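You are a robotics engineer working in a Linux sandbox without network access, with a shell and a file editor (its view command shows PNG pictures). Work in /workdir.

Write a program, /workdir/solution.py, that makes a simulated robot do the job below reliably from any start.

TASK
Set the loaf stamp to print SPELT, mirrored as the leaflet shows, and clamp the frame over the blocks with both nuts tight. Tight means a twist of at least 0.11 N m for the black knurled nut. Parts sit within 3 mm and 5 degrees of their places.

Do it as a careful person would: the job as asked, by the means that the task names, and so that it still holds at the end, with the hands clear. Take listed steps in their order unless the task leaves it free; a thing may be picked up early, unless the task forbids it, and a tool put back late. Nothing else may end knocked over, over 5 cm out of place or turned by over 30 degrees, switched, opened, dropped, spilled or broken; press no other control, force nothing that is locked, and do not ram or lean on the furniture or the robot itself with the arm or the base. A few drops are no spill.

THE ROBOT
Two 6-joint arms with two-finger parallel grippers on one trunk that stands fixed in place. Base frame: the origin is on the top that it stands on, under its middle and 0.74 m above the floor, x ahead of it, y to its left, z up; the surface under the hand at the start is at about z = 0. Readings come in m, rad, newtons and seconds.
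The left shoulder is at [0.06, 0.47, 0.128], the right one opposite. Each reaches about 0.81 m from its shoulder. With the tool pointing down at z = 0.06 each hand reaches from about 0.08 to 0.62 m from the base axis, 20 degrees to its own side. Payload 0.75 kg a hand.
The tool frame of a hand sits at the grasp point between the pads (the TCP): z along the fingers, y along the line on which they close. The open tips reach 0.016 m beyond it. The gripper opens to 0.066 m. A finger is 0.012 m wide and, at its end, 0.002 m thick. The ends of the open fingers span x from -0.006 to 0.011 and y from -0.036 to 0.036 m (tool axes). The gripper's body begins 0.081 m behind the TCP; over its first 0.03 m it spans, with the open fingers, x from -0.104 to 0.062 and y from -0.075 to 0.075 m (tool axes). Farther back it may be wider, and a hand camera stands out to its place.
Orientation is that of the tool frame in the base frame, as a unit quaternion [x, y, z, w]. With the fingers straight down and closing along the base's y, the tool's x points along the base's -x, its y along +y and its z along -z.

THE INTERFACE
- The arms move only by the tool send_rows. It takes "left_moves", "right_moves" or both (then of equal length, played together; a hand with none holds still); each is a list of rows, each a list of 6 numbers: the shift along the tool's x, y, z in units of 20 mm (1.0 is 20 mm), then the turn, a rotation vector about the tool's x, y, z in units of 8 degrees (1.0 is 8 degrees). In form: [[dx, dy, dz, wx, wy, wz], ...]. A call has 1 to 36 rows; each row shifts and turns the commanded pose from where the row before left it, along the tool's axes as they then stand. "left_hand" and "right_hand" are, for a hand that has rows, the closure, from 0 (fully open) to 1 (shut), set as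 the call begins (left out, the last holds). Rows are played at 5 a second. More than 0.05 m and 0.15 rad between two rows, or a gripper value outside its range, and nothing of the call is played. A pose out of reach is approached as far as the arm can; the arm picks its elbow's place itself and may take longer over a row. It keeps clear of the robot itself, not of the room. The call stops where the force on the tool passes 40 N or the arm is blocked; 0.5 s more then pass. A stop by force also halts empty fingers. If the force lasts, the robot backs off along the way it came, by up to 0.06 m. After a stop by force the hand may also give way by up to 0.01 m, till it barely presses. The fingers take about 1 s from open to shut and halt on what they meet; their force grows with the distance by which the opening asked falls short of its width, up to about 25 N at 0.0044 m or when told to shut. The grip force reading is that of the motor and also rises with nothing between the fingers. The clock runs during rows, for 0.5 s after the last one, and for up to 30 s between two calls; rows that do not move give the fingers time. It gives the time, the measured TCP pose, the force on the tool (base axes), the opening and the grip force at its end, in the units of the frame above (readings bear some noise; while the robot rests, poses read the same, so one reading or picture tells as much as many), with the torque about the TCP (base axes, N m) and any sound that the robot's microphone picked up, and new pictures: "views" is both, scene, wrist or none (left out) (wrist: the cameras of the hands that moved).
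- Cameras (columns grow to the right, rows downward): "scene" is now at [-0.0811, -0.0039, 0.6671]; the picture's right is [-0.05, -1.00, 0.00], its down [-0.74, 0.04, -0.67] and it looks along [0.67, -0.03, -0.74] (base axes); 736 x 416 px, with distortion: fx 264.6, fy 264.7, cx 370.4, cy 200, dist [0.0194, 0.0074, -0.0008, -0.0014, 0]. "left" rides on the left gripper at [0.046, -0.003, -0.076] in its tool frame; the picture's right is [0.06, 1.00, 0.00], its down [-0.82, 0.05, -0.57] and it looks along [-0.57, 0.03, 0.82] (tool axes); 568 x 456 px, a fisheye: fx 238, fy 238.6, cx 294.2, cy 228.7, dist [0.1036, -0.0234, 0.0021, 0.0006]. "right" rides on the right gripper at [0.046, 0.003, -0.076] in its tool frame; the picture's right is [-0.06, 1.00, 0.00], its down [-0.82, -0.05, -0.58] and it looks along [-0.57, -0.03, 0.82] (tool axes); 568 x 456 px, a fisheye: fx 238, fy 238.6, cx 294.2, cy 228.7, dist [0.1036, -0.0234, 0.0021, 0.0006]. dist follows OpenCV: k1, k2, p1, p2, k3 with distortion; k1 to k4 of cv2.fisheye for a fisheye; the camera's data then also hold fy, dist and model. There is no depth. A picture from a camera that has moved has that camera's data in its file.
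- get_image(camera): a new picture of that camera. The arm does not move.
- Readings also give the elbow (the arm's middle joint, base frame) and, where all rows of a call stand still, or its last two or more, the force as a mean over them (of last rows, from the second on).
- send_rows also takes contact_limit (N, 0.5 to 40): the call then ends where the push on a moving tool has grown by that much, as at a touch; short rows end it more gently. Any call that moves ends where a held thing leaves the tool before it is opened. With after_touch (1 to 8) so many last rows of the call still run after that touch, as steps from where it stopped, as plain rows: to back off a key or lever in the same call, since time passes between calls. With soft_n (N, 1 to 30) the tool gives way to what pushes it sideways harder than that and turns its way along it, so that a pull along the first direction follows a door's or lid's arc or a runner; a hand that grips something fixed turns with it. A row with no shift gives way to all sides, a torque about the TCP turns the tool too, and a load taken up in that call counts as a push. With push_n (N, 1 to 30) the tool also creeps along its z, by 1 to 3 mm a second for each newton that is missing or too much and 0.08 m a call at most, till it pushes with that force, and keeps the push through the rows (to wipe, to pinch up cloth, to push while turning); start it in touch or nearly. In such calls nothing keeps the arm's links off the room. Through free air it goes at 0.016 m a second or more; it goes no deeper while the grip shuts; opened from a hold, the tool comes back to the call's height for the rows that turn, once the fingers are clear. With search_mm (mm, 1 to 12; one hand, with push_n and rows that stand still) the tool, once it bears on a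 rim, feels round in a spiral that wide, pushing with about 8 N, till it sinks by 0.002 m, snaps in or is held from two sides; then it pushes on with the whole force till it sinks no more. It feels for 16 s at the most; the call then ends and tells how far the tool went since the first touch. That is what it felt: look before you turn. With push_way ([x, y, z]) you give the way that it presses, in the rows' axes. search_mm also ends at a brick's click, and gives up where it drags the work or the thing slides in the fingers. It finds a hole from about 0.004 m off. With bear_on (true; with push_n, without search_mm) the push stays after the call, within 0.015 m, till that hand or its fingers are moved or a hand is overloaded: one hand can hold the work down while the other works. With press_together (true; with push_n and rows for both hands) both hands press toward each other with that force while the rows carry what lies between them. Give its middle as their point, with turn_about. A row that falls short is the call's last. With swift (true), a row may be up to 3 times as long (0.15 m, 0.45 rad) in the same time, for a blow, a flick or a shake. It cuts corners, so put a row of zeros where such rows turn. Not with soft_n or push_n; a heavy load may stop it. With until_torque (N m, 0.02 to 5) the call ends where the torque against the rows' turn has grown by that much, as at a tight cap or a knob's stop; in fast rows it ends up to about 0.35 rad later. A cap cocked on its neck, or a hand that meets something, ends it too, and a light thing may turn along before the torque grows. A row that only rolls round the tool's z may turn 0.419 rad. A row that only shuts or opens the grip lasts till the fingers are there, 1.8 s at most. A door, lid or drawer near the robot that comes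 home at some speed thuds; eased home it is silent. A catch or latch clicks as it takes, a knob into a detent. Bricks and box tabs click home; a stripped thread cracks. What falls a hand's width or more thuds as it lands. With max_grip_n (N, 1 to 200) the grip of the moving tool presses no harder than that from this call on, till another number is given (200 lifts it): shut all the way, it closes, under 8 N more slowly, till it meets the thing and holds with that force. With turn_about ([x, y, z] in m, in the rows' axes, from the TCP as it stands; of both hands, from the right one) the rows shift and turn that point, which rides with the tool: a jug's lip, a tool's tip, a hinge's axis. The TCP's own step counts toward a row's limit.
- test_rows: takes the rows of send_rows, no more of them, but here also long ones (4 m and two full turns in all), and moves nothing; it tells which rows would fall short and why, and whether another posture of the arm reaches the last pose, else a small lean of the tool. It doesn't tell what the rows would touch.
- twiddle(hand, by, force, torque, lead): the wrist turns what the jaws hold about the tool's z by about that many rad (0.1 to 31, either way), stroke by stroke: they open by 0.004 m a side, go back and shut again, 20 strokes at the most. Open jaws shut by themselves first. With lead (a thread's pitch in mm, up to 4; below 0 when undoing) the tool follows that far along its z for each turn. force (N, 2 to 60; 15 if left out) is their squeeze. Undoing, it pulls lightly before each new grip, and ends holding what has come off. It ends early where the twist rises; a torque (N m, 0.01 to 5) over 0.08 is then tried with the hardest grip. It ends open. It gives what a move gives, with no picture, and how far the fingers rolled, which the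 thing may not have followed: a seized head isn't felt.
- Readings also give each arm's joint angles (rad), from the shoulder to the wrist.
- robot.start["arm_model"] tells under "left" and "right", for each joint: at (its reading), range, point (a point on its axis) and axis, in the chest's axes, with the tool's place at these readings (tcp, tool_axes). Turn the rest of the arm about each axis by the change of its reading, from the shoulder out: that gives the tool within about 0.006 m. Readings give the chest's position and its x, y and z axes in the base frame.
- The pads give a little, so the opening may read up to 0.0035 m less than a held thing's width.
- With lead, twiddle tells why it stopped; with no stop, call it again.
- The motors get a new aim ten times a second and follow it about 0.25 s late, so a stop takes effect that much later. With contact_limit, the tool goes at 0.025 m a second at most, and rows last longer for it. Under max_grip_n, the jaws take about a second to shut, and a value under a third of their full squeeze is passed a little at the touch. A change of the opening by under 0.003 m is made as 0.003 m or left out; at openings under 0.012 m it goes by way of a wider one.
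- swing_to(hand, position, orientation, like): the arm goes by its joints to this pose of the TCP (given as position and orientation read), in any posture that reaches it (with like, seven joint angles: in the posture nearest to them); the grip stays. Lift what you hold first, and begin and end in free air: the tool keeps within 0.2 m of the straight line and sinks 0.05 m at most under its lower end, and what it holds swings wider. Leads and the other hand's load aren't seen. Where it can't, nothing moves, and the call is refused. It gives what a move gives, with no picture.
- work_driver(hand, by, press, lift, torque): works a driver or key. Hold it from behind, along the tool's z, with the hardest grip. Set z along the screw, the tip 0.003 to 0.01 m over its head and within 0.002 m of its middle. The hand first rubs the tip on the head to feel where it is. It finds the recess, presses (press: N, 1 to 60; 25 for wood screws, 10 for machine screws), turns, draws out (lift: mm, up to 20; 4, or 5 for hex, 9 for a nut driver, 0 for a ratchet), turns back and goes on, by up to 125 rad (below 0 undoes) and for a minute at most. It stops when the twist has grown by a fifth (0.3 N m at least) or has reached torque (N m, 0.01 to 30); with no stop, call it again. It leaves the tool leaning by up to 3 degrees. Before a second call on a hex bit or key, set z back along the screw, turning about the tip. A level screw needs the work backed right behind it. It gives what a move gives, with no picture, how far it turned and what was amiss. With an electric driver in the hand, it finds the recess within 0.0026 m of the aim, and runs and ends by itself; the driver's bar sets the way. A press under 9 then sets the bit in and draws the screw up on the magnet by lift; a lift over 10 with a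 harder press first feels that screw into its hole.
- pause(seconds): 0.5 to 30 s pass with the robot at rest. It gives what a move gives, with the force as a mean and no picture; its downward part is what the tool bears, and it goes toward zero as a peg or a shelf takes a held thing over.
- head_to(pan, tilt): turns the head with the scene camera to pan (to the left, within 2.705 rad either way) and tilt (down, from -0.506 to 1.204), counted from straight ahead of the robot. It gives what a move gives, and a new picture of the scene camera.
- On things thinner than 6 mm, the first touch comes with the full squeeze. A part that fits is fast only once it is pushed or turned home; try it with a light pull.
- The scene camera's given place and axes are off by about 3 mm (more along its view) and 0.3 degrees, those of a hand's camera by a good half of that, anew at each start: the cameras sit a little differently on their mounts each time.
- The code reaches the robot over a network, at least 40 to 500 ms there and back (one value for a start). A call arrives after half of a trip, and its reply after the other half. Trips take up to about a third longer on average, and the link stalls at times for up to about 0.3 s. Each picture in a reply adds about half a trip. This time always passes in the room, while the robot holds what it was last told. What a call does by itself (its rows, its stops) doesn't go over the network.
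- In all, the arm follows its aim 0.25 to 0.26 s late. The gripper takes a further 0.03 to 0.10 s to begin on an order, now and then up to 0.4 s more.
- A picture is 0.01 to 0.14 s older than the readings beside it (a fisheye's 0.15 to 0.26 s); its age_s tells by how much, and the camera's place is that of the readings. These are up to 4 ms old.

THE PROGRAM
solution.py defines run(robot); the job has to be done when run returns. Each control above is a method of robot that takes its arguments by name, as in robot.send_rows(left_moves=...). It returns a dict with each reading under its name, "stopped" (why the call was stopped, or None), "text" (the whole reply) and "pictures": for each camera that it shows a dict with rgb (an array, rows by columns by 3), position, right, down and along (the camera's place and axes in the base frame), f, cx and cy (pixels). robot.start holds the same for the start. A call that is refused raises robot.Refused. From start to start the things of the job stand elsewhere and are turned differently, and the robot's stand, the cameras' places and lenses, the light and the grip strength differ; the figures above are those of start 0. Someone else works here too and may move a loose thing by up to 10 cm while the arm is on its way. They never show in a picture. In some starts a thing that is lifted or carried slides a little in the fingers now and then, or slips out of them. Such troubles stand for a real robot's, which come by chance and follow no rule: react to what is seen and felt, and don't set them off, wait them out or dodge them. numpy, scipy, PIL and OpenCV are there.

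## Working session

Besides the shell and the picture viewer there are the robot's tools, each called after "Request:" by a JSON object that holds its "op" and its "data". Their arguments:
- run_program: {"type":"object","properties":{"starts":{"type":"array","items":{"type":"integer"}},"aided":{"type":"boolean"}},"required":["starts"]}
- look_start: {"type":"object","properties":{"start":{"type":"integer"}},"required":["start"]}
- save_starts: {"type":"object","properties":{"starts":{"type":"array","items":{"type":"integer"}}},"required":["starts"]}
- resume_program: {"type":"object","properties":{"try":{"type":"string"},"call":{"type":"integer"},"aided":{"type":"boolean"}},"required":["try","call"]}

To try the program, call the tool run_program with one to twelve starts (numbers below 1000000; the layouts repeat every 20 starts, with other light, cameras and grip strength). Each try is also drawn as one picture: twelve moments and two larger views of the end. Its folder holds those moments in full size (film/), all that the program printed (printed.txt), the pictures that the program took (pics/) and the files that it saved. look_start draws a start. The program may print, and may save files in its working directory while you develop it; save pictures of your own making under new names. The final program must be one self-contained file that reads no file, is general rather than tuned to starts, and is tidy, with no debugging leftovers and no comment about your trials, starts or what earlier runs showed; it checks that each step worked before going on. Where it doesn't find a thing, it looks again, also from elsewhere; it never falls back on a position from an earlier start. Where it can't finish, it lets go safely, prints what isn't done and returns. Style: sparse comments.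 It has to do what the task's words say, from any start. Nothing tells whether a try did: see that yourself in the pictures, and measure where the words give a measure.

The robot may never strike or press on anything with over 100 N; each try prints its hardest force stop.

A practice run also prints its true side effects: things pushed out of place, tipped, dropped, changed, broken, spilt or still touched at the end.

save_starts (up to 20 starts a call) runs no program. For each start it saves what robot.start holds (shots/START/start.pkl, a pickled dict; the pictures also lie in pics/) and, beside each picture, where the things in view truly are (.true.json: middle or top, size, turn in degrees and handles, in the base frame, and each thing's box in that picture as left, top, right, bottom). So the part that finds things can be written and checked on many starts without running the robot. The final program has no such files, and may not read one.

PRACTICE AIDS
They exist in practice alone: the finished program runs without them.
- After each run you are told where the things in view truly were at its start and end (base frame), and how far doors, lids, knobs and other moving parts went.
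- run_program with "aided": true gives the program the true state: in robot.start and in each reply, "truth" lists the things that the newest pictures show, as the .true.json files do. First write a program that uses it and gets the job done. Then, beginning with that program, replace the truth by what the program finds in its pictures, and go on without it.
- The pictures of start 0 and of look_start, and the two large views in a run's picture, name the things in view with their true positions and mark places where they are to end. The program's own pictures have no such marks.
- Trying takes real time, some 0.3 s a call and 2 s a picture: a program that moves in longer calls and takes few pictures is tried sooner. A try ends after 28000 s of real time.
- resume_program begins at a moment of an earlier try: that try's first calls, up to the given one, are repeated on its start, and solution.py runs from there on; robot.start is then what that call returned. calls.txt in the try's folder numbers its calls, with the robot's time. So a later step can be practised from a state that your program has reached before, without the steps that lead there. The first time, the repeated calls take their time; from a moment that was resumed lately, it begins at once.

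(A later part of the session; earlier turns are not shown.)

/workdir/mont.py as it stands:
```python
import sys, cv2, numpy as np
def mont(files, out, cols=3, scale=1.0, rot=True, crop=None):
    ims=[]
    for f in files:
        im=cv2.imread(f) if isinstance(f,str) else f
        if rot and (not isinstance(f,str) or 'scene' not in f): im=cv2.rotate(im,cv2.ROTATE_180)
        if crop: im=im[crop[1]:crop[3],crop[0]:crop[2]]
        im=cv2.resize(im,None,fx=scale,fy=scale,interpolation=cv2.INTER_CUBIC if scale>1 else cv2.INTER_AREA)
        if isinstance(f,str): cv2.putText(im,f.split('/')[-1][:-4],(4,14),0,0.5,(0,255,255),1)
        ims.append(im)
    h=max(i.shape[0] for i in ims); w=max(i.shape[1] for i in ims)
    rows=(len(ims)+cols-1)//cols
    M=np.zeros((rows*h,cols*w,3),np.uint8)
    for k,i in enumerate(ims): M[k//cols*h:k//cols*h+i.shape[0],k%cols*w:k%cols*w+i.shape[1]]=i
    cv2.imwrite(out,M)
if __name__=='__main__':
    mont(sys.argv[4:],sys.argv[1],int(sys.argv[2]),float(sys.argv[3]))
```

View /workdir/pics/a.png

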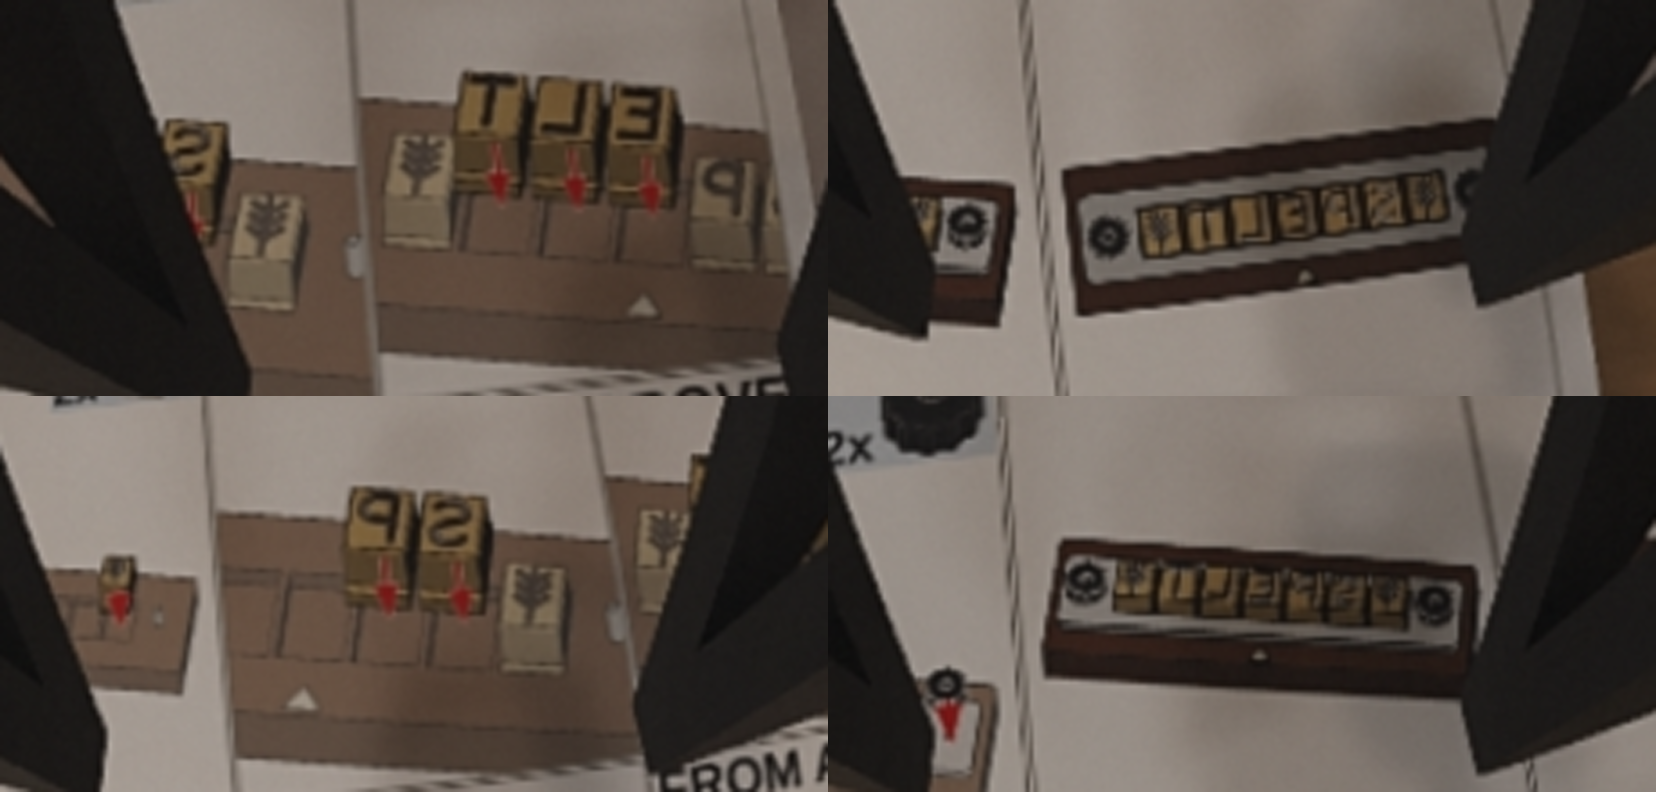

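View /workdir/pics/b.png

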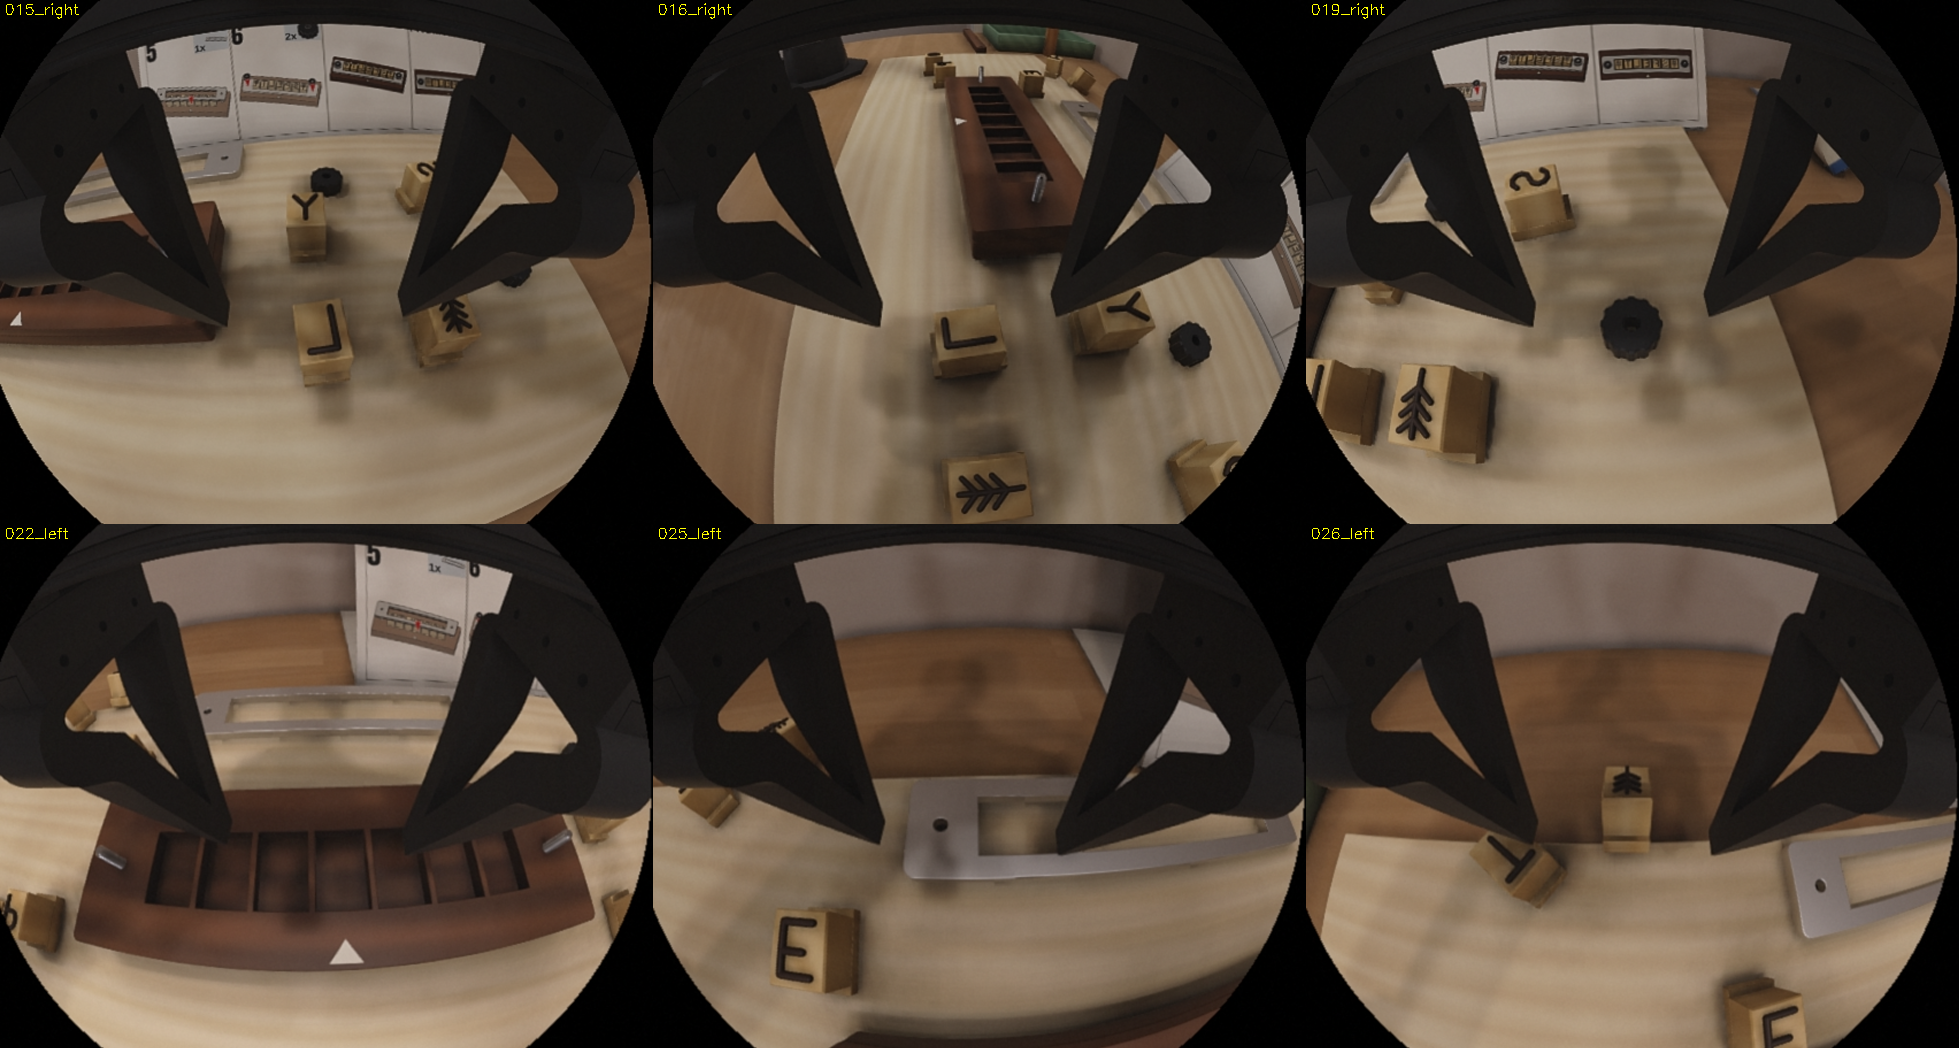

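```bash
cd /workdir
cat > geo.py <<'EOF'
import numpy as np, cv2, pickle, json
from scipy.spatial.transform import Rotation as Rot
def rv2m(v): return cv2.Rodrigues(np.asarray(v,float))[0]
def m2rv(R): return Rot.from_matrix(R).as_rotvec()
def T(R=None,p=None):
    M=np.eye(4)
    if R is not None: M[:3,:3]=R
    if p is not None: M[:3,3]=p
    return M
def inv(M): return T(M[:3,:3].T,-M[:3,:3].T@M[:3,3])
def ap(M,P): return np.asarray(P)@M[:3,:3].T+M[:3,3]
def Rz(d): return rv2m([0,0,np.radians(d)])
J=[0,1,3,4,5,6]
def fk(m,q,chest=(0,0,0.128),frames=False):
    M=np.eye(4); ax=[];pt=[]
    for j,qq in zip(J,q):
        a=np.array(m['axis'][j]);a=a/np.linalg.norm(a);p=np.array(m['point'][j])
        ax.append(M[:3,:3]@a); pt.append(ap(M,p)+chest)
        R=rv2m(a*(qq-m['at'][j])); M=M@T(R,p-R@p)
    R0=Rot.from_matrix(np.array(m['tool_axes']).T).as_matrix()
    M=T(None,chest)@M@T(R0,m['tcp'])
    if frames: return M,np.array(ax),np.array(pt)
    return M
def jac(m,q):
    M,ax,pt=fk(m,q,frames=True)
    return M,np.vstack([np.cross(ax,M[:3,3]-pt).T,ax.T])
def ik(m,G,q):
    q=np.array(q,float)
    for _ in range(30):
        M,Jm=jac(m,q); e=np.r_[G[:3,3]-M[:3,3],m2rv(G[:3,:3]@M[:3,:3].T)]
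        if np.abs(e).max()<1e-7: break
        d=np.linalg.solve(Jm,e); q+=d*min(1,0.4/np.abs(d).max())
    return q
def pose(r,h): return T(Rot.from_quat(r[h+'_orientation']).as_matrix(),r[h+'_position'])
def camT(p): return T(Rot.from_matrix(np.array([p['right'],p['down'],p['along']]).T).as_matrix(),p['position'])
def proj(p,X):
    X=np.asarray(X,float); d=p['dist']
    if p['model']=='fisheye':
        r=np.hypot(X[...,0],X[...,1])+1e-12; th=np.arctan2(r,X[...,2]); t2=th*th
        s=th*(1+t2*(d[0]+t2*(d[1]+t2*(d[2]+t2*d[3]))))/r
        x,y=X[...,0]*s,X[...,1]*s
    else:
        a,b=X[...,0]/X[...,2],X[...,1]/X[...,2]; r2=a*a+b*b; k=1+r2*(d[0]+r2*(d[1]+r2*d[4]))
        x=a*k+2*d[2]*a*b+d[3]*(r2+2*a*a); y=b*k+d[2]*(r2+2*b*b)+2*d[3]*a*b
    return np.stack([p['f']*x+p['cx'],p['fy']*y+p['cy']],-1)
def rays(p,uv):
    uv=np.asarray(uv,float); x=(uv[...,0]-p['cx'])/p['f']; y=(uv[...,1]-p['cy'])/p['fy']; d=p['dist']
    if p['model']=='fisheye':
        r=np.hypot(x,y)+1e-12; th=r.copy()
        for _ in range(10):
            t2=th*th; th=r/(1+t2*(d[0]+t2*(d[1]+t2*(d[2]+t2*d[3]))))
        return np.stack([x/r*np.sin(th),y/r*np.sin(th),np.cos(th)],-1)
    a,b=x.copy(),y.copy()
    for _ in range(10):
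        r2=a*a+b*b; k=1+r2*(d[0]+r2*(d[1]+r2*d[4]))
        a,b=(x-2*d[2]*a*b-d[3]*(r2+2*a*a))/k,(y-d[2]*(r2+2*b*b)-2*d[3]*a*b)/k
    v=np.stack([a,b,np.ones_like(a)],-1); return v/np.linalg.norm(v,axis=-1,keepdims=True)
def rectify(p,CO,x0,x1,y0,y1,z,res):
    xs=np.arange(x0,x1,res)+res/2; ys=np.arange(y1,y0,-res)-res/2
    X,Y=np.meshgrid(xs,ys); uv=proj(p,ap(CO,np.stack([X,Y,np.full_like(X,z)],-1))).astype(np.float32)
    return cv2.remap(p['rgb'],uv[...,0],uv[...,1],cv2.INTER_CUBIC)
def save(f,im): cv2.imwrite(f,im[...,::-1])
EOF
python3 -c "
from geo import *
np.set_printoptions(precision=4,suppress=True,linewidth=150)
st=pickle.load(open('shots/0/start.pkl','rb'))
out=pickle.load(open('runs/003_start0/out.pkl','rb'))
for r in out:
    for h in ['left','right']:
        if h in r['pictures']:
            m=st['arm_model'][h]; q=np.array(r[h+'_joint angles'])[J]
            M=fk(m,q); P=pose(r,h); C=inv(P)@camT(r['pictures'][h])
            print(h,(M[:3,3]-P[:3,3])*1e3,np.degrees(m2rv(M[:3,:3]@P[:3,:3].T)),'cam',C[:3,3]*1e3,np.degrees(m2rv(C[:3,:3])))
for s in range(20):
    st=pickle.load(open(f'shots/{s}/start.pkl','rb'))
    for h in ['left','right']:
        p=st['pictures'][h]; C=inv(pose(st,h))@camT(p)
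        print(s,h,p['rgb'].shape,p['f'],p['fy'],p['cx'],p['cy'],p['dist'],(C[:3,3]*1e3).round(1),np.degrees(m2rv(C[:3,:3])).round(1), st['arm_model'][h]['point'][1], st['pictures']['scene']['f'] if h=='left' else st['pictures']['scene']['position'])
"
```

```text
right [0.2732 0.0312 0.3568] [ 0.046  -0.0645 -0.0293] cam [ 47.2985   3.0489 -75.4818] [-26.8361 -28.5624  90.2738]
right [ 0.0693 -0.0364 -0.0927] [-0.0378 -0.0183  0.0308] cam [ 46.7646   2.6299 -75.6545] [-26.8665 -28.5454  90.2923]
right [-0.1859 -0.3541  0.4647] [-0.0231 -0.102   0.0304] cam [ 47.2344   2.615  -75.4565] [-26.977  -28.5587  90.2816]
right [ 0.0314 -0.3395  0.6176] [ 0.0779 -0.1141 -0.0533] cam [ 47.1903   2.6807 -75.8361] [-26.9386 -28.5334  90.2871]
right [-0.082   0.3052  0.5397] [ 0.0615 -0.0413 -0.0265] cam [ 47.073    2.7585 -75.4368] [-26.8504 -28.5445  90.3197]
right [ 0.4657 -0.2768 -0.0427] [-0.0008 -0.0083 -0.1513] cam [ 47.0292   2.9267 -75.7978] [-26.7853 -28.5647  90.3128]
right [ 0.0707  0.1836 -0.6222] [-0.0604  0.1013  0.067 ] cam [ 46.8904   2.5618 -75.4612] [-26.7996 -28.4647  90.2347]
right [-0.3577 -0.0142  0.0338] [ 0.0069  0.0867 -0.0415] cam [ 46.9974   2.5373 -75.2687] [-26.8124 -28.451   90.3224]
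right [-0.1441 -0.1514  0.4418] [-0.0565  0.0019  0.0723] cam [ 46.5939   2.6967 -75.4318] [-26.8612 -28.4953  90.2611]
right [-0.1784 -0.0972  0.1246] [-0.0328 -0.0658  0.0615] cam [ 46.6595   3.2288 -75.4634] [-26.8959 -28.6027  90.2521]
right [-0.0143 -0.0241  0.4199] [ 0.0571 -0.03    0.075 ] cam [ 46.6471   2.5304 -75.5533] [-26.9046 -28.4366  90.2543]
right [ 0.5282 -0.0453  0.1215] [ 0.0718 -0.0911 -0.0797] cam [ 46.7405   2.4905 -75.4384] [-26.9298 -28.5078  90.2976]
right [ 0.0243 -0.0058 -0.542 ] [-0.0702  0.0475  0.0594] cam [ 46.611    2.6551 -75.1637] [-26.8456 -28.4859  90.1848]
left [-0.1042  0.293  -0.0404] [ 0.0194 -0.0261  0.1093] cam [ 46.4979  -2.8409 -75.8203] [-28.178  -26.436   83.5873]
left [ 0.2564 -0.0489  0.5588] [-0.086  -0.1529  0.0181] cam [ 46.6438  -2.8123 -76.153 ] [-28.2039 -26.4745  83.7022]
left [ 0.5078  0.1257 -0.0467] [ 0.0181 -0.0688 -0.0127] cam [ 46.3795  -3.2416 -75.8311] [-28.1033 -26.4133  83.7483]
left [ 0.0148 -0.3077  0.6782] [ 0.0548 -0.1544 -0.1069] cam [ 46.7115  -3.218  -76.2901] [-28.2313 -26.3436  83.7302]
left [ 0.0623  0.057  -0.4557] [-0.0305 -0.0507  0.0165] cam [ 46.707   -2.7089 -76.0334] [-28.1442 -26.455   83.6725]
left [-0.2914 -0.1189 -0.5871] [ 0.0157  0.0101 -0.0069] cam [ 46.7018  -3.1396 -76.0537] [-28.1625 -26.4394  83.7065]
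left [-0.0217  0.3368  0.0274] [ 0.1697 -0.0345 -0.0556] cam [ 46.4626  -3.3101 -76.0151] [-28.2107 -26.3217  83.7485]
0 left (456, 568, 3) 238.0 238.6 294.2 228.7 [ 0.1036 -0.0234  0.0021  0.0006] [ 46.5  -2.8 -76. ] [-28.1 -26.4  83.7] [0.06, 0.47, 0.0] 264.6
0 right (456, 568, 3) 238.0 238.6 294.2 228.7 [ 0.1036 -0.0234  0.0021  0.0006] [ 46.5   3.  -75. ] [-26.9 -28.6  90.3] [0.06, -0.47, 0.0] [-0.0811 -0.0039  0.6671]
1 left (456, 568, 3) 238.0 238.6 294.2 228.7 [ 0.1036 -0.0234  0.0021  0.0006] [ 46.3  -2.7 -76.2] [-28.3 -26.4  83.7] [0.06, 0.47, 0.0] 256.9
1 right (456, 568, 3) 238.0 238.6 294.2 228.7 [ 0.1036 -0.0234  0.0021  0.0006] [ 46.    3.1 -75.6] [-26.9 -28.5  90.2] [0.06, -0.47, 0.0] [-0.0866  0.0296  0.6674]
2 left (456, 568, 3) 238.0 238.6 294.2 228.7 [ 0.1036 -0.0234  0.0021  0.0006] [ 46.2  -3.  -76.2] [-28.1 -26.4  83.7] [0.06, 0.47, 0.0] 278.4
2 right (456, 568, 3) 238.0 238.6 294.2 228.7 [ 0.1036 -0.0234  0.0021  0.0006] [ 46.2   2.6 -75.5] [-26.9 -28.5  90.3] [0.06, -0.47, 0.0] [-0.0776 -0.0015  0.6729]
3 left (456, 568, 3) 238.0 238.6 294.2 228.7 [ 0.1036 -0.0234  0.0021  0.0006] [ 45.8  -2.9 -76. ] [-28.2 -26.4  83.6] [0.06, 0.47, 0.0] 295.0
3 right (456, 568, 3) 238.0 238.6 294.2 228.7 [ 0.1036 -0.0234  0.0021  0.0006] [ 46.4   2.7 -75.5] [-26.8 -28.4  90.2] [0.06, -0.47, 0.0] [-0.0881 -0.0016  0.6574]
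4 left (456, 568, 3) 238.0 238.6 294.2 228.7 [ 0.1036 -0.0234  0.0021  0.0006] [ 46.7  -3.  -76.5] [-28.3 -26.5  83.7] [0.06, 0.47, 0.0] 356.5
4 right (456, 568, 3) 238.0 238.6 294.2 228.7 [ 0.1036 -0.0234  0.0021  0.0006] [ 46.6   2.8 -75.2] [-26.9 -28.5  90.1] [0.06, -0.47, 0.0] [-0.0943  0.0198  0.6537]
5 left (456, 568, 3) 238.0 238.6 294.2 228.7 [ 0.1036 -0.0234  0.0021  0.0006] [ 46.7  -3.3 -76.3] [-28.1 -26.2  83.5] [0.06, 0.47, 0.0] 287.8
5 right (456, 568, 3) 238.0 238.6 294.2 228.7 [ 0.1036 -0.0234  0.0021  0.0006] [ 46.5   2.5 -75.3] [-26.8 -28.4  90.1] [0.06, -0.47, 0.0] [-0.0858 -0.0062  0.6607]
6 left (456, 568, 3) 238.0 238.6 294.2 228.7 [ 0.1036 -0.0234  0.0021  0.0006] [ 46.1  -3.1 -76.2] [-28.  -26.4  83.6] [0.06, 0.47, 0.0] 300.2
6 right (456, 568, 3) 238.0 238.6 294.2 228.7 [ 0.1036 -0.0234  0.0021  0.0006] [ 46.3   2.4 -75.5] [-26.8 -28.5  90.1] [0.06, -0.47, 0.0] [-0.0869  0.0135  0.6605]
7 left (456, 568, 3) 238.0 238.6 294.2 228.7 [ 0.1036 -0.0234  0.0021  0.0006] [ 47.2  -2.9 -76.1] [-28.2 -26.5  83.6] [0.06, 0.47, 0.0] 323.2
7 right (456, 568, 3) 238.0 238.6 294.2 228.7 [ 0.1036 -0.0234  0.0021  0.0006] [ 46.7   3.2 -74.8] [-26.9 -28.6  90.2] [0.06, -0.47, 0.0] [-0.0871 -0.0028  0.6587]
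8 left (456, 568, 3) 238.0 238.6 294.2 228.7 [ 0.1036 -0.0234  0.0021  0.0006] [ 46.   -3.3 -76.5] [-28.2 -26.3  83.6] [0.06, 0.47, 0.0] 328.0
8 right (456, 568, 3) 238.0 238.6 294.2 228.7 [ 0.1036 -0.0234  0.0021  0.0006] [ 46.4   2.5 -75.3] [-26.9 -28.6  90.2] [0.06, -0.47, 0.0] [-0.0823  0.0147  0.6674]
9 left (456, 568, 3) 238.0 238.6 294.2 228.7 [ 0.1036 -0.0234  0.0021  0.0006] [ 46.8  -2.3 -76.1] [-28.2 -26.6  83.7] [0.06, 0.47, 0.0] 341.9
9 right (456, 568, 3) 238.0 238.6 294.2 228.7 [ 0.1036 -0.0234  0.0021  0.0006] [ 46.5   3.3 -75.1] [-26.9 -28.7  90.2] [0.06, -0.47, 0.0] [-0.0905  0.0178  0.6572]
10 left (456, 568, 3) 238.0 238.6 294.2 228.7 [ 0.1036 -0.0234  0.0021  0.0006] [ 46.   -2.7 -76.4] [-28.2 -26.4  83.7] [0.06, 0.47, 0.0] 318.7
10 right (456, 568, 3) 238.0 238.6 294.2 228.7 [ 0.1036 -0.0234  0.0021  0.0006] [ 46.5   2.9 -75.5] [-27.  -28.6  90.2] [0.06, -0.47, 0.0] [-0.0799  0.0067  0.6694]
11 left (456, 568, 3) 238.0 238.6 294.2 228.7 [ 0.1036 -0.0234  0.0021  0.0006] [ 47.   -3.1 -76. ] [-28.1 -26.4  83.6] [0.06, 0.47, 0.0] 347.0
11 right (456, 568, 3) 238.0 238.6 294.2 228.7 [ 0.1036 -0.0234  0.0021  0.0006] [ 46.8   2.8 -75.1] [-26.9 -28.6  90.3] [0.06, -0.47, 0.0] [-0.0894  0.0115  0.6569]
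12 left (456, 568, 3) 238.0 238.6 294.2 228.7 [ 0.1036 -0.0234  0.0021  0.0006] [ 46.2  -3.4 -76.1] [-28.2 -26.5  83.5] [0.06, 0.47, 0.0] 263.9
12 right (456, 568, 3) 238.0 238.6 294.2 228.7 [ 0.1036 -0.0234  0.0021  0.0006] [ 46.4   2.5 -75.2] [-26.7 -28.5  90.2] [0.06, -0.47, 0.0] [-0.0845  0.0228  0.667 ]
13 left (456, 568, 3) 238.0 238.6 294.2 228.7 [ 0.1036 -0.0234  0.0021  0.0006] [ 46.9  -2.7 -76.5] [-28.1 -26.5  83.7] [0.06, 0.47, 0.0] 299.2
13 right (456, 568, 3) 238.0 238.6 294.2 228.7 [ 0.1036 -0.0234  0.0021  0.0006] [ 46.5   3.4 -75.2] [-26.8 -28.6  90.3] [0.06, -0.47, 0.0] [-0.0885  0.0126  0.6583]
14 left (456, 568, 3) 238.0 238.6 294.2 228.7 [ 0.1036 -0.0234  0.0021  0.0006] [ 46.6  -3.2 -76.1] [-28.  -26.5  83.8] [0.06, 0.47, 0.0] 285.1
14 right (456, 568, 3) 238.0 238.6 294.2 228.7 [ 0.1036 -0.0234  0.0021  0.0006] [ 46.8   2.4 -75.5] [-26.8 -28.5  90.3] [0.06, -0.47, 0.0] [-0.0805  0.0148  0.6703]
15 left (456, 568, 3) 238.0 238.6 294.2 228.7 [ 0.1036 -0.0234  0.0021  0.0006] [ 47.2  -3.1 -75.6] [-28.1 -26.4  83.6] [0.06, 0.47, 0.0] 296.3
15 right (456, 568, 3) 238.0 238.6 294.2 228.7 [ 0.1036 -0.0234  0.0021  0.0006] [ 46.5   2.4 -75.1] [-26.9 -28.4  90.2] [0.06, -0.47, 0.0] [-0.0953 -0.0148  0.6513]
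16 left (456, 568, 3) 238.0 238.6 294.2 228.7 [ 0.1036 -0.0234  0.0021  0.0006] [ 46.1  -2.5 -76.3] [-28.  -26.5  83.6] [0.06, 0.47, 0.0] 272.4
16 right (456, 568, 3) 238.0 238.6 294.2 228.7 [ 0.1036 -0.0234  0.0021  0.0006] [ 46.1   2.7 -75.4] [-26.8 -28.6  90.1] [0.06, -0.47, 0.0] [-0.0958  0.0247  0.6538]
17 left (456, 568, 3) 238.0 238.6 294.2 228.7 [ 0.1036 -0.0234  0.0021  0.0006] [ 46.6  -3.3 -76. ] [-28.3 -26.5  83.7] [0.06, 0.47, 0.0] 316.8
17 right (456, 568, 3) 238.0 238.6 294.2 228.7 [ 0.1036 -0.0234  0.0021  0.0006] [ 46.8   2.7 -75.2] [-26.9 -28.6  90.2] [0.06, -0.47, 0.0] [-0.0801  0.0199  0.673 ]
18 left (456, 568, 3) 238.0 238.6 294.2 228.7 [ 0.1036 -0.0234  0.0021  0.0006] [ 46.3  -2.8 -76. ] [-28.  -26.5  83.6] [0.06, 0.47, 0.0] 289.6
18 right (456, 568, 3) 238.0 238.6 294.2 228.7 [ 0.1036 -0.0234  0.0021  0.0006] [ 46.1   2.7 -75.5] [-26.9 -28.5  90.2] [0.06, -0.47, 0.0] [-0.0823 -0.009   0.666 ]
19 left (456, 568, 3) 238.0 238.6 294.2 228.7 [ 0.1036 -0.0234  0.0021  0.0006] [ 46.5  -2.3 -76.2] [-28.2 -26.5  83.6] [0.06, 0.47, 0.0] 326.7
19 right (456, 568, 3) 238.0 238.6 294.2 228.7 [ 0.1036 -0.0234  0.0021  0.0006] [ 46.1   3.1 -75.2] [-26.8 -28.5  90.1] [0.06, -0.47, 0.0] [-0.0904 -0.0109  0.6557]
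```

```bash
cd /workdir; P=runs/003_start0/pics; python3 -c "
from mont import *
P='$P'
def g(im): return (np.clip(im/255.,0,1)**0.6*255).astype(np.uint8)
a=cv2.rotate(cv2.imread(P+'/022_left.png'),cv2.ROTATE_180)[200:410,30:560]
b=cv2.rotate(cv2.imread(P+'/016_right.png'),cv2.ROTATE_180)[30:240,180:445]
c=cv2.rotate(cv2.imread(P+'/019_right.png'),cv2.ROTATE_180)[220:430,60:325]
mont([g(a),g(np.hstack([b,c]))],'pics/a.png',1,3.2,rot=False)
"
```

```text
(no output)
```

View /workdir/pics/a.png

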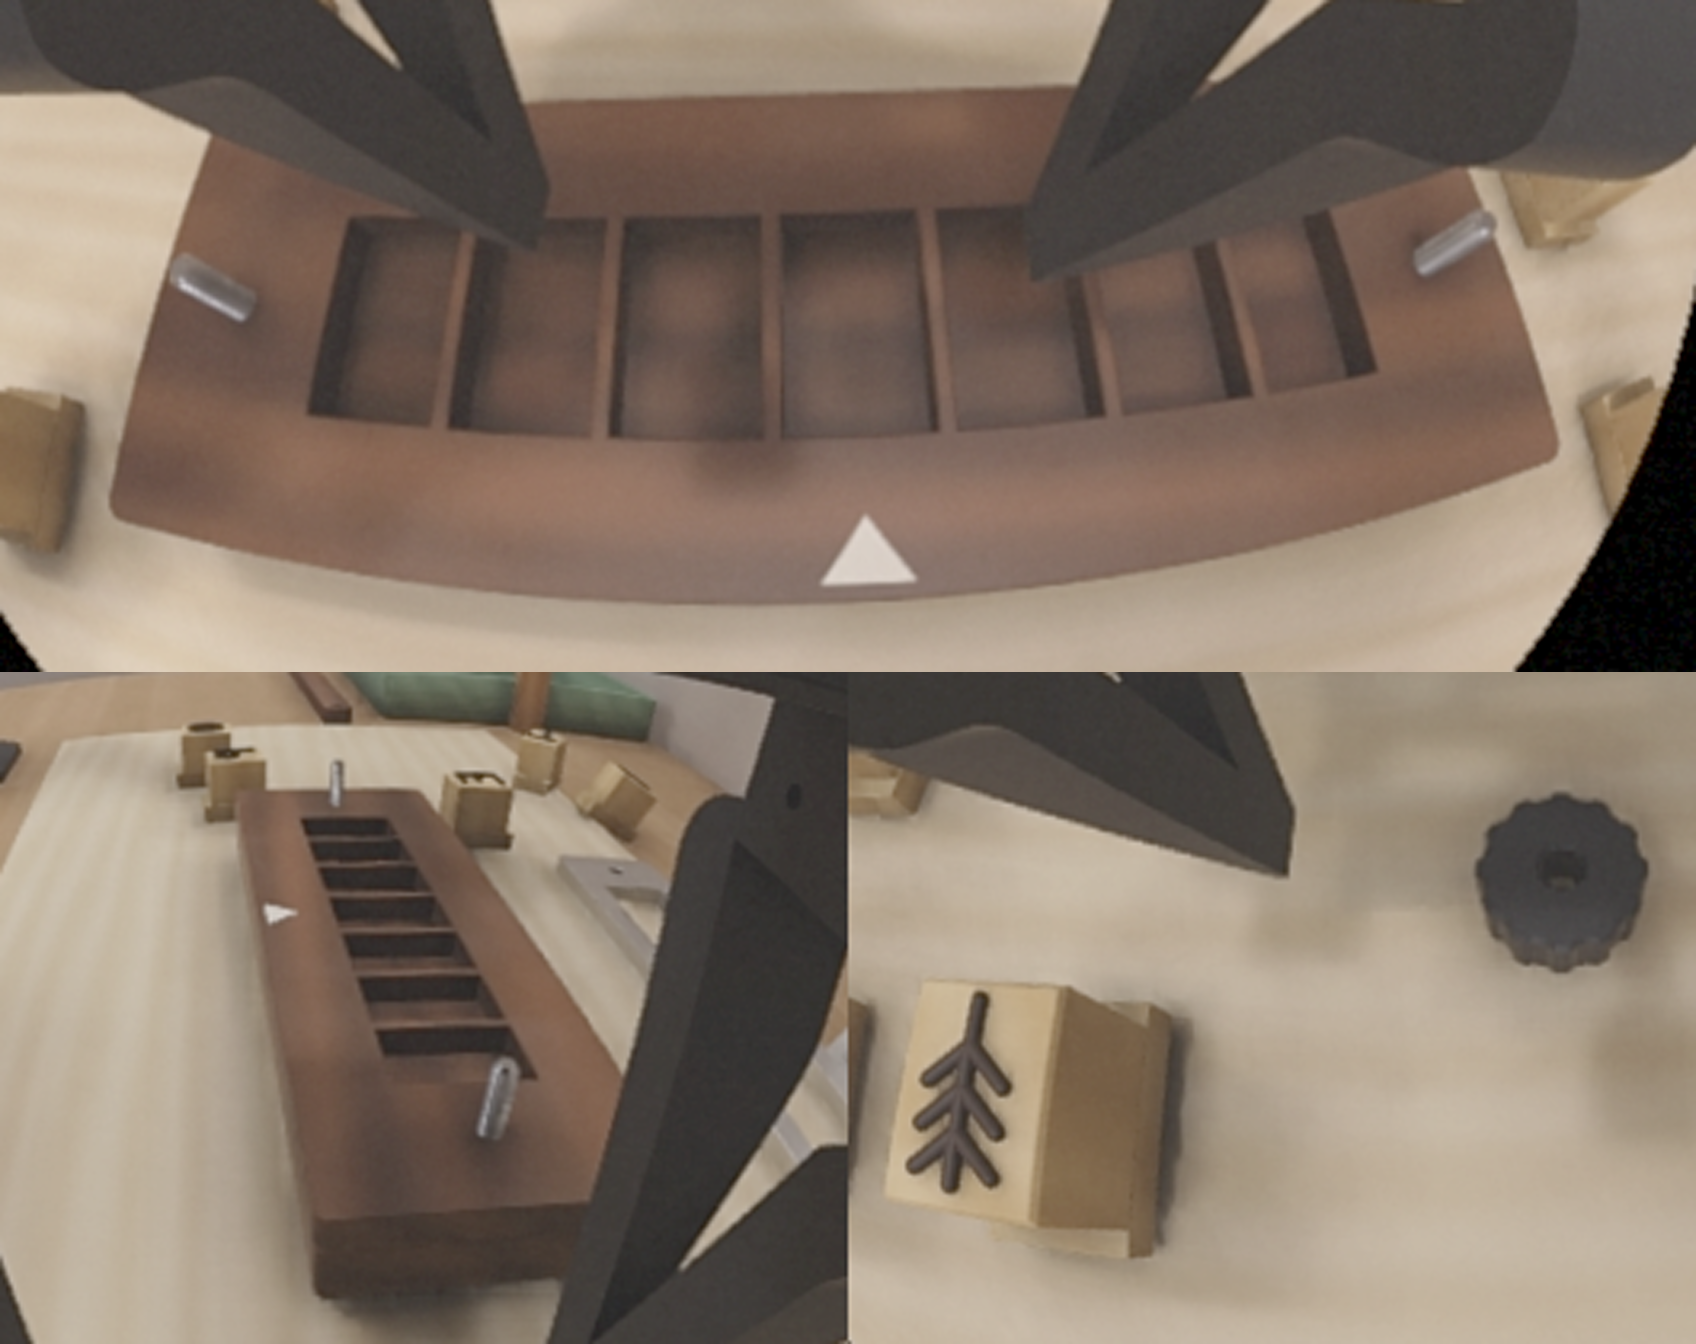

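```bash
cd /workdir; cat > dev.py <<'EOF'
import numpy as np, pickle
from geo import *
def down(yaw=0.0, pitch=0.0, roll=0.0):
    return Rz(yaw) @ rv2m([0,-np.radians(pitch),0]) @ rv2m([np.radians(roll),0,0]) @ np.diag([-1.0,1.0,-1.0])
class Arm:
    def __init__(s, robot, hand, log):
        s.r, s.h, s.log = robot, hand, log
        s.last = robot.start
        M = pose(s.last, hand); s.p, s.R = M[:3,3], M[:3,:3]
    def go(s, p, R=None, step=0.03, rest=2, tag='', quiet=False, **kw):
        p = np.array(p, float); R = s.R if R is None else R
        rv = m2rv(s.R.T @ R)
        n = int(max(1, np.ceil(np.linalg.norm(p-s.p)/step), np.ceil(np.linalg.norm(rv)/0.14)))
        rows = []; Rc = s.R
        for i in range(n):
            rows.append(list(Rc.T @ (p-s.p)/n/0.02) + list(rv/n/np.radians(8)))
            Rc = Rc @ rv2m(rv/n)
        rows += [[0]*6]*rest
        s.last = s.r.send_rows(**{s.h+'_moves': rows}, **kw)
        s.p, s.R = p, R
        M = pose(s.last, s.h)
        s.log.append(dict(h=s.h, cmd=T(R,p), r=s.last, tag=tag))
        if not quiet: print(s.h, tag, 'cmd', p.round(4), 'err mm', ((M[:3,3]-p)*1e3).round(1), 'deg', np.degrees(m2rv(M[:3,:3] @ R.T)).round(2), s.last['stopped'], s.last[s.h+'_contact_force'], s.last[s.h+'_width'], s.last['t'])
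        return s.last
EOF
cat > solution.py <<'EOF'
import sys; sys.path.insert(0,'/workdir')
from dev import *
def run(robot):
    log=[]
    L, R = Arm(robot,'left',log), Arm(robot,'right',log)
    tr={t['name']:t for t in robot.start['truth']}
    c=np.array(tr['walnut stamp stock']['centre']); c[2]=0
    R.go([0.25,-0.32,0.2],quiet=True)
    for A,sg in ((L,1),(R,-1)):
        for (dx,dy,z,yaw,pit) in [(0,0,.2,0,0),(0,0,.12,0,0),(0,.08,.10,0,0),(0,-.08,.10,0,0),(0.06,-.05,.13,0,-20),(-0.06,0,.10,0,20),(0,0,.12,-45,0),
                                  (0,0,.14,-90,0),(0,0,.09,-90,0),(0,-.08,.09,-90,0),(0,.08,.09,-90,0),(0,0.0,.09,-90,0),(0.03,0.0,.11,-90,0),(0,0.0,.12,-135,0),(0,0.0,.14,0,0),(0,0.0,.12,45,0),(0,0,.09,90,0),(0,0.08,.09,90,0),(0,0,.2,0,0)]:
            A.go(c+[dx,dy*sg,z],down(yaw*sg,pit),views='wrist',tag='stock',quiet=True)
        A.go([0.24,0.07+0.1*sg,0.09],down(0,-25),quiet=True)
        for cl in (0,0.2,0.4,0.55,0.7,1.0,0):
            r=A.go(A.p,rest=6,views='wrist',tag='fing',**{A.h+'_hand':cl})
        if A is L:
            A.go([0.36,0.1,0.12],down(-90),quiet=True)
            A.go([0.36,0.1,0.09],down(-90),quiet=True)
            for d in [(0,0,.002)]*12+[(0,0,-.002)]*12+[(0.001,0,0)]*8+[(-0.001,0,0)]*8+[(0,0.001,0)]*8+[(0,-0.001,0)]*8:
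                A.go(A.p+d,tag='step',rest=1,quiet=True)
            A.go([0.3,0.2,0.2],down(0),quiet=True)
        A.go([0.25,0.32*sg,0.2],down(0),quiet=True)
    pickle.dump((robot.start,log), open('out.pkl', 'wb'))
EOF
```

```text
(no output)
```

Request:
{"op": "run_program", "data": {"starts": [3,9], "aided": true}}

```text
start 3: the program ran to its end; ended at 213 s after 116 calls; force stops 1, the hardest at 40 N; side effects: pressed on wallx- with the arm or base; picture: runs/004_start3/film.png
truly, at the start (base frame, m): walnut stamp stock middle [0.365, 0.07, 0.038], turned -90.0 degrees; letter-p block middle [0.31, 0.27, 0.031], turned -90.0 degrees; wheat-ear block middle [0.398, 0.241, 0.031], turned 85.0 degrees; letter-t block middle [0.404, 0.363, 0.03], turned 76.0 degrees; letter-l block middle [0.31, -0.13, 0.03], turned -88.0 degrees; wheat-ear block middle [0.318, -0.242, 0.031], turned 170.0 degrees; letter-s block middle [0.418, -0.295, 0.031], turned -25.0 degrees; letter-e block middle [0.441, 0.315, 0.03], turned 84.0 degrees; keeper frame middle [0.49, 0.136, 0.016], turned 96.0 degrees; black knurled nut middle [0.363, -0.185, 0.019], turned 114.0 degrees; black knurled nut middle [0.518, -0.273, 0.019], turned -9.0 degrees; letter-y block middle [0.39, -0.13, 0.031], turned -94.0 degrees; loaf stamp board middle [0.37, 0.07, 0.006], turned -90.0 degrees; loaf stamp leaflet middle [0.645, -0.17, 0.133], turned -90.0 degrees; letter-o block middle [0.31, 0.335, 0.031], turned -93.0 degrees
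truly, at the end (base frame, m): walnut stamp stock middle [0.36, 0.131, 0.038], turned -93.0 degrees; letter-p block middle [0.302, 0.281, 0.031], turned -72.0 degrees; wheat-ear block middle [0.398, 0.288, 0.031], turned 86.0 degrees; letter-t block middle [0.404, 0.363, 0.03], turned 76.0 degrees; letter-l block middle [0.306, -0.142, 0.03], turned -119.0 degrees; wheat-ear block middle [0.318, -0.242, 0.031], turned 170.0 degrees; letter-s block middle [0.418, -0.295, 0.031], turned -25.0 degrees; letter-e block middle [0.441, 0.315, 0.03], turned 84.0 degrees; keeper frame middle [0.49, 0.136, 0.016], turned 96.0 degrees; black knurled nut middle [0.363, -0.185, 0.019], turned 114.0 degrees; black knurled nut middle [0.518, -0.273, 0.019], turned -9.0 degrees; letter-o block middle [0.31, 0.335, 0.031], turned -93.0 degrees; loaf stamp board middle [0.37, 0.07, 0.006], turned -90.0 degrees; letter-y block middle [0.391, -0.154, 0.031], turned -91.0 degrees
left fing cmd [0.24 0.17 0.09] err mm [-23.6 -27.  -64.9] deg [ -0.79 -16.28   0.17] None [6.8, -9.9, 9.3] 0.0656 52.5
left fing cmd [0.24 0.17 0.09] err mm [-23.9 -25.5 -64.9] deg [ -0.51 -16.28   0.35] None [5.3, -6.0, 10.3] 0.0528 55.0
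left fing cmd [0.24 0.17 0.09] err mm [-24.4 -24.  -65. ] deg [ -0.62 -16.17   0.37] None [5.6, -3.6, 12.5] 0.0403 57.5
left fing cmd [0.24 0.17 0.09] err mm [-24.9 -23.2 -65.1] deg [ -0.56 -16.17   0.12] None [3.1, -1.1, 9.9] 0.0297 60.0
left fing cmd [0.24 0.17 0.09] err mm [-25.1 -22.8 -65.1] deg [ -0.65 -16.17   0.26] None [4.8, -2.2, 11.7] 0.0202 62.6
left fing cmd [0.24 0.17 0.09] err mm [-24.9 -22.6 -64.8] deg [ -0.65 -16.05   0.26] None [1.4, 1.1, 9.7] 0.0 65.1
left fing cmd [0.24 0.17 0.09] err mm [-25.7 -24.2 -64.6] deg [ -0.9  -16.05   0.2 ] None [0.3, 0.0, 3.5] 0.066 68.2
right fing cmd [ 0.24 -0.03  0.09] err mm [-49.8 -73.7 -74.2] deg [  2.88 -21.67   0.19] None [9.4, 14.4, 14.1] 0.0645 195.4
right fing cmd [ 0.24 -0.03  0.09] err mm [-49.6 -79.5 -75. ] deg [  1.81 -21.21   0.19] None [8.6, 4.0, 18.1] 0.0521 197.9
right fing cmd [ 0.24 -0.03  0.09] err mm [-49.3 -85.1 -76. ] deg [  0.61 -21.1    0.1 ] None [7.5, -6.7, 20.8] 0.0405 200.4
right fing cmd [ 0.24 -0.03  0.09] err mm [-49.6 -87.5 -76.2] deg [ -0.05 -20.87  -0.23] None [6.3, -9.9, 22.4] 0.031 202.9
right fing cmd [ 0.24 -0.03  0.09] err mm [-49.7 -89.2 -76.6] deg [ -0.35 -20.87  -0.51] None [4.9, -12.3, 24.2] 0.022 205.4
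right fing cmd [ 0.24 -0.03  0.09] err mm [-52.  -86.3 -76.9] deg [  0.35 -20.87  -0.55] stopped in row 1 (right hand): the force on the tool passed its limit at 40 N (the readings are from after the stop); the commanded pose is now the measured one [-0.3, 2.6, 0.9] 0.0132 206.7
right fing cmd [ 0.24 -0.03  0.09] err mm [-50.5 -87.2 -74.9] deg [ 1.000e-02 -2.087e+01 -4.800e-01] None [0.0, 0.6, 0.8] 0.066 209.7

start 9: the program ran to its end; ended at 224 s after 116 calls; force stops 1, the hardest at 41 N; side effects: none; picture: runs/004_start9/film.png
truly, at the start (base frame, m): walnut stamp stock middle [0.365, 0.07, 0.038], turned -90.0 degrees; letter-p block middle [0.31, 0.27, 0.031], turned -90.0 degrees; wheat-ear block middle [0.434, 0.254, 0.031], turned 155.0 degrees; letter-t block middle [0.524, 0.261, 0.03], turned 21.0 degrees; letter-l block middle [0.31, -0.13, 0.03], turned -88.0 degrees; wheat-ear block middle [0.313, -0.286, 0.031], turned -164.0 degrees; letter-s block middle [0.359, -0.262, 0.031], turned -168.0 degrees; letter-e block middle [0.38, 0.393, 0.03], turned -17.0 degrees; keeper frame middle [0.485, 0.04, 0.016], turned -90.0 degrees; black knurled nut middle [0.403, -0.184, 0.019], turned -55.0 degrees; black knurled nut middle [0.514, -0.229, 0.019], turned 148.0 degrees; letter-y block middle [0.39, -0.13, 0.031], turned -94.0 degrees; loaf stamp board middle [0.37, 0.07, 0.006], turned -90.0 degrees; letter-o block middle [0.31, 0.335, 0.031], turned -93.0 degrees; loaf stamp leaflet middle [0.645, -0.17, 0.133], turned -90.0 degrees
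truly, at the end (base frame, m): walnut stamp stock middle [0.366, 0.268, 0.038], turned -92.0 degrees; letter-p block middle [0.304, 0.296, 0.031], turned -27.0 degrees; wheat-ear block middle [0.434, 0.254, 0.031], turned 155.0 degrees; letter-t block middle [0.524, 0.261, 0.03], turned 21.0 degrees; letter-l block middle [0.31, -0.13, 0.03], turned -88.0 degrees; wheat-ear block middle [0.313, -0.286, 0.031], turned -164.0 degrees; letter-s block middle [0.359, -0.262, 0.031], turned -168.0 degrees; letter-e block middle [0.378, 0.427, 0.03], turned -2.0 degrees; keeper frame middle [0.485, 0.04, 0.016], turned -90.0 degrees; black knurled nut middle [0.403, -0.184, 0.019], turned -55.0 degrees; black knurled nut middle [0.514, -0.229, 0.019], turned 148.0 degrees; letter-o block middle [0.304, 0.355, 0.031], turned -44.0 degrees; loaf stamp board middle [0.37, 0.07, 0.006], turned -90.0 degrees; letter-y block middle [0.39, -0.13, 0.031], turned -94.0 degrees; napkin middle [0.548, -0.566, 0.026], its own corners [[0.475, -0.494, 0.001], [0.531, -0.617, 0.001], [0.5, -0.658, 0.01], [0.69, -0.5, 0.003]], 23% lying open
left fing cmd [0.24 0.17 0.09] err mm [-22.3 -31.6 -61.2] deg [ -1.76 -17.32   0.04] None [7.2, -9.4, 14.7] 0.0648 53.8
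left fing cmd [0.24 0.17 0.09] err mm [-22.6 -27.2 -61.9] deg [ -0.99 -16.98   0.34] None [4.6, 0.9, 17.0] 0.0537 56.4
left fing cmd [0.24 0.17 0.09] err mm [-23.3 -26.  -61.7] deg [ -0.85 -16.85   0.42] None [3.5, 0.1, 17.3] 0.0411 58.9
left fing cmd [0.24 0.17 0.09] err mm [-24.  -25.7 -61.6] deg [ -0.9  -16.85   0.2 ] None [2.6, 1.8, 16.0] 0.0312 61.5
left fing cmd [0.24 0.17 0.09] err mm [-24.1 -25.8 -61.6] deg [ -0.87 -16.98   0.31] None [3.4, 0.0, 16.6] 0.0213 64.2
left fing cmd [0.24 0.17 0.09] err mm [-24.7 -25.9 -61.8] deg [ -0.87 -16.85   0.31] None [2.6, 3.3, 16.0] 0.0 67.0
left fing cmd [0.24 0.17 0.09] err mm [-24.6 -26.4 -61.6] deg [ -0.99 -16.74   0.34] None [0.5, -0.3, 0.4] 0.066 71.1
right fing cmd [ 0.24 -0.03  0.09] err mm [-39.9 -64.2 -58. ] deg [  4.78 -23.61   0.24] None [-1.6, -5.7, -1.5] 0.066 204.5
right fing cmd [ 0.24 -0.03  0.09] err mm [-40.  -64.3 -57.8] deg [  4.7  -23.61   0.38] None [-2.5, -3.8, -0.8] 0.0531 207.1
right fing cmd [ 0.24 -0.03  0.09] err mm [-39.8 -63.5 -57.7] deg [  4.78 -23.84   0.24] None [-0.4, -3.5, -1.0] 0.0399 209.7
right fing cmd [ 0.24 -0.03  0.09] err mm [-39.8 -63.7 -57.5] deg [  4.67 -23.84   0.27] None [-1.3, -2.9, 0.2] 0.03 212.3
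right fing cmd [ 0.24 -0.03  0.09] err mm [-40.  -63.5 -57.5] deg [  4.67 -23.73   0.27] None [0.3, -0.6, 1.2] 0.0201 214.9
right fing cmd [ 0.24 -0.03  0.09] err mm [-40.2 -63.4 -57.6] deg [  4.76 -23.61   0.13] None [-0.7, -0.4, 0.9] 0.0 217.5
right fing cmd [ 0.24 -0.03  0.09] err mm [-40.  -63.5 -57.7] deg [  4.62 -23.84   0.04] None [-0.6, -0.7, 0.9] 0.066 220.7
```

```bash
cd /workdir; ls runs
```

```text
002_start1
003_start0
004_start3
004_start9
```

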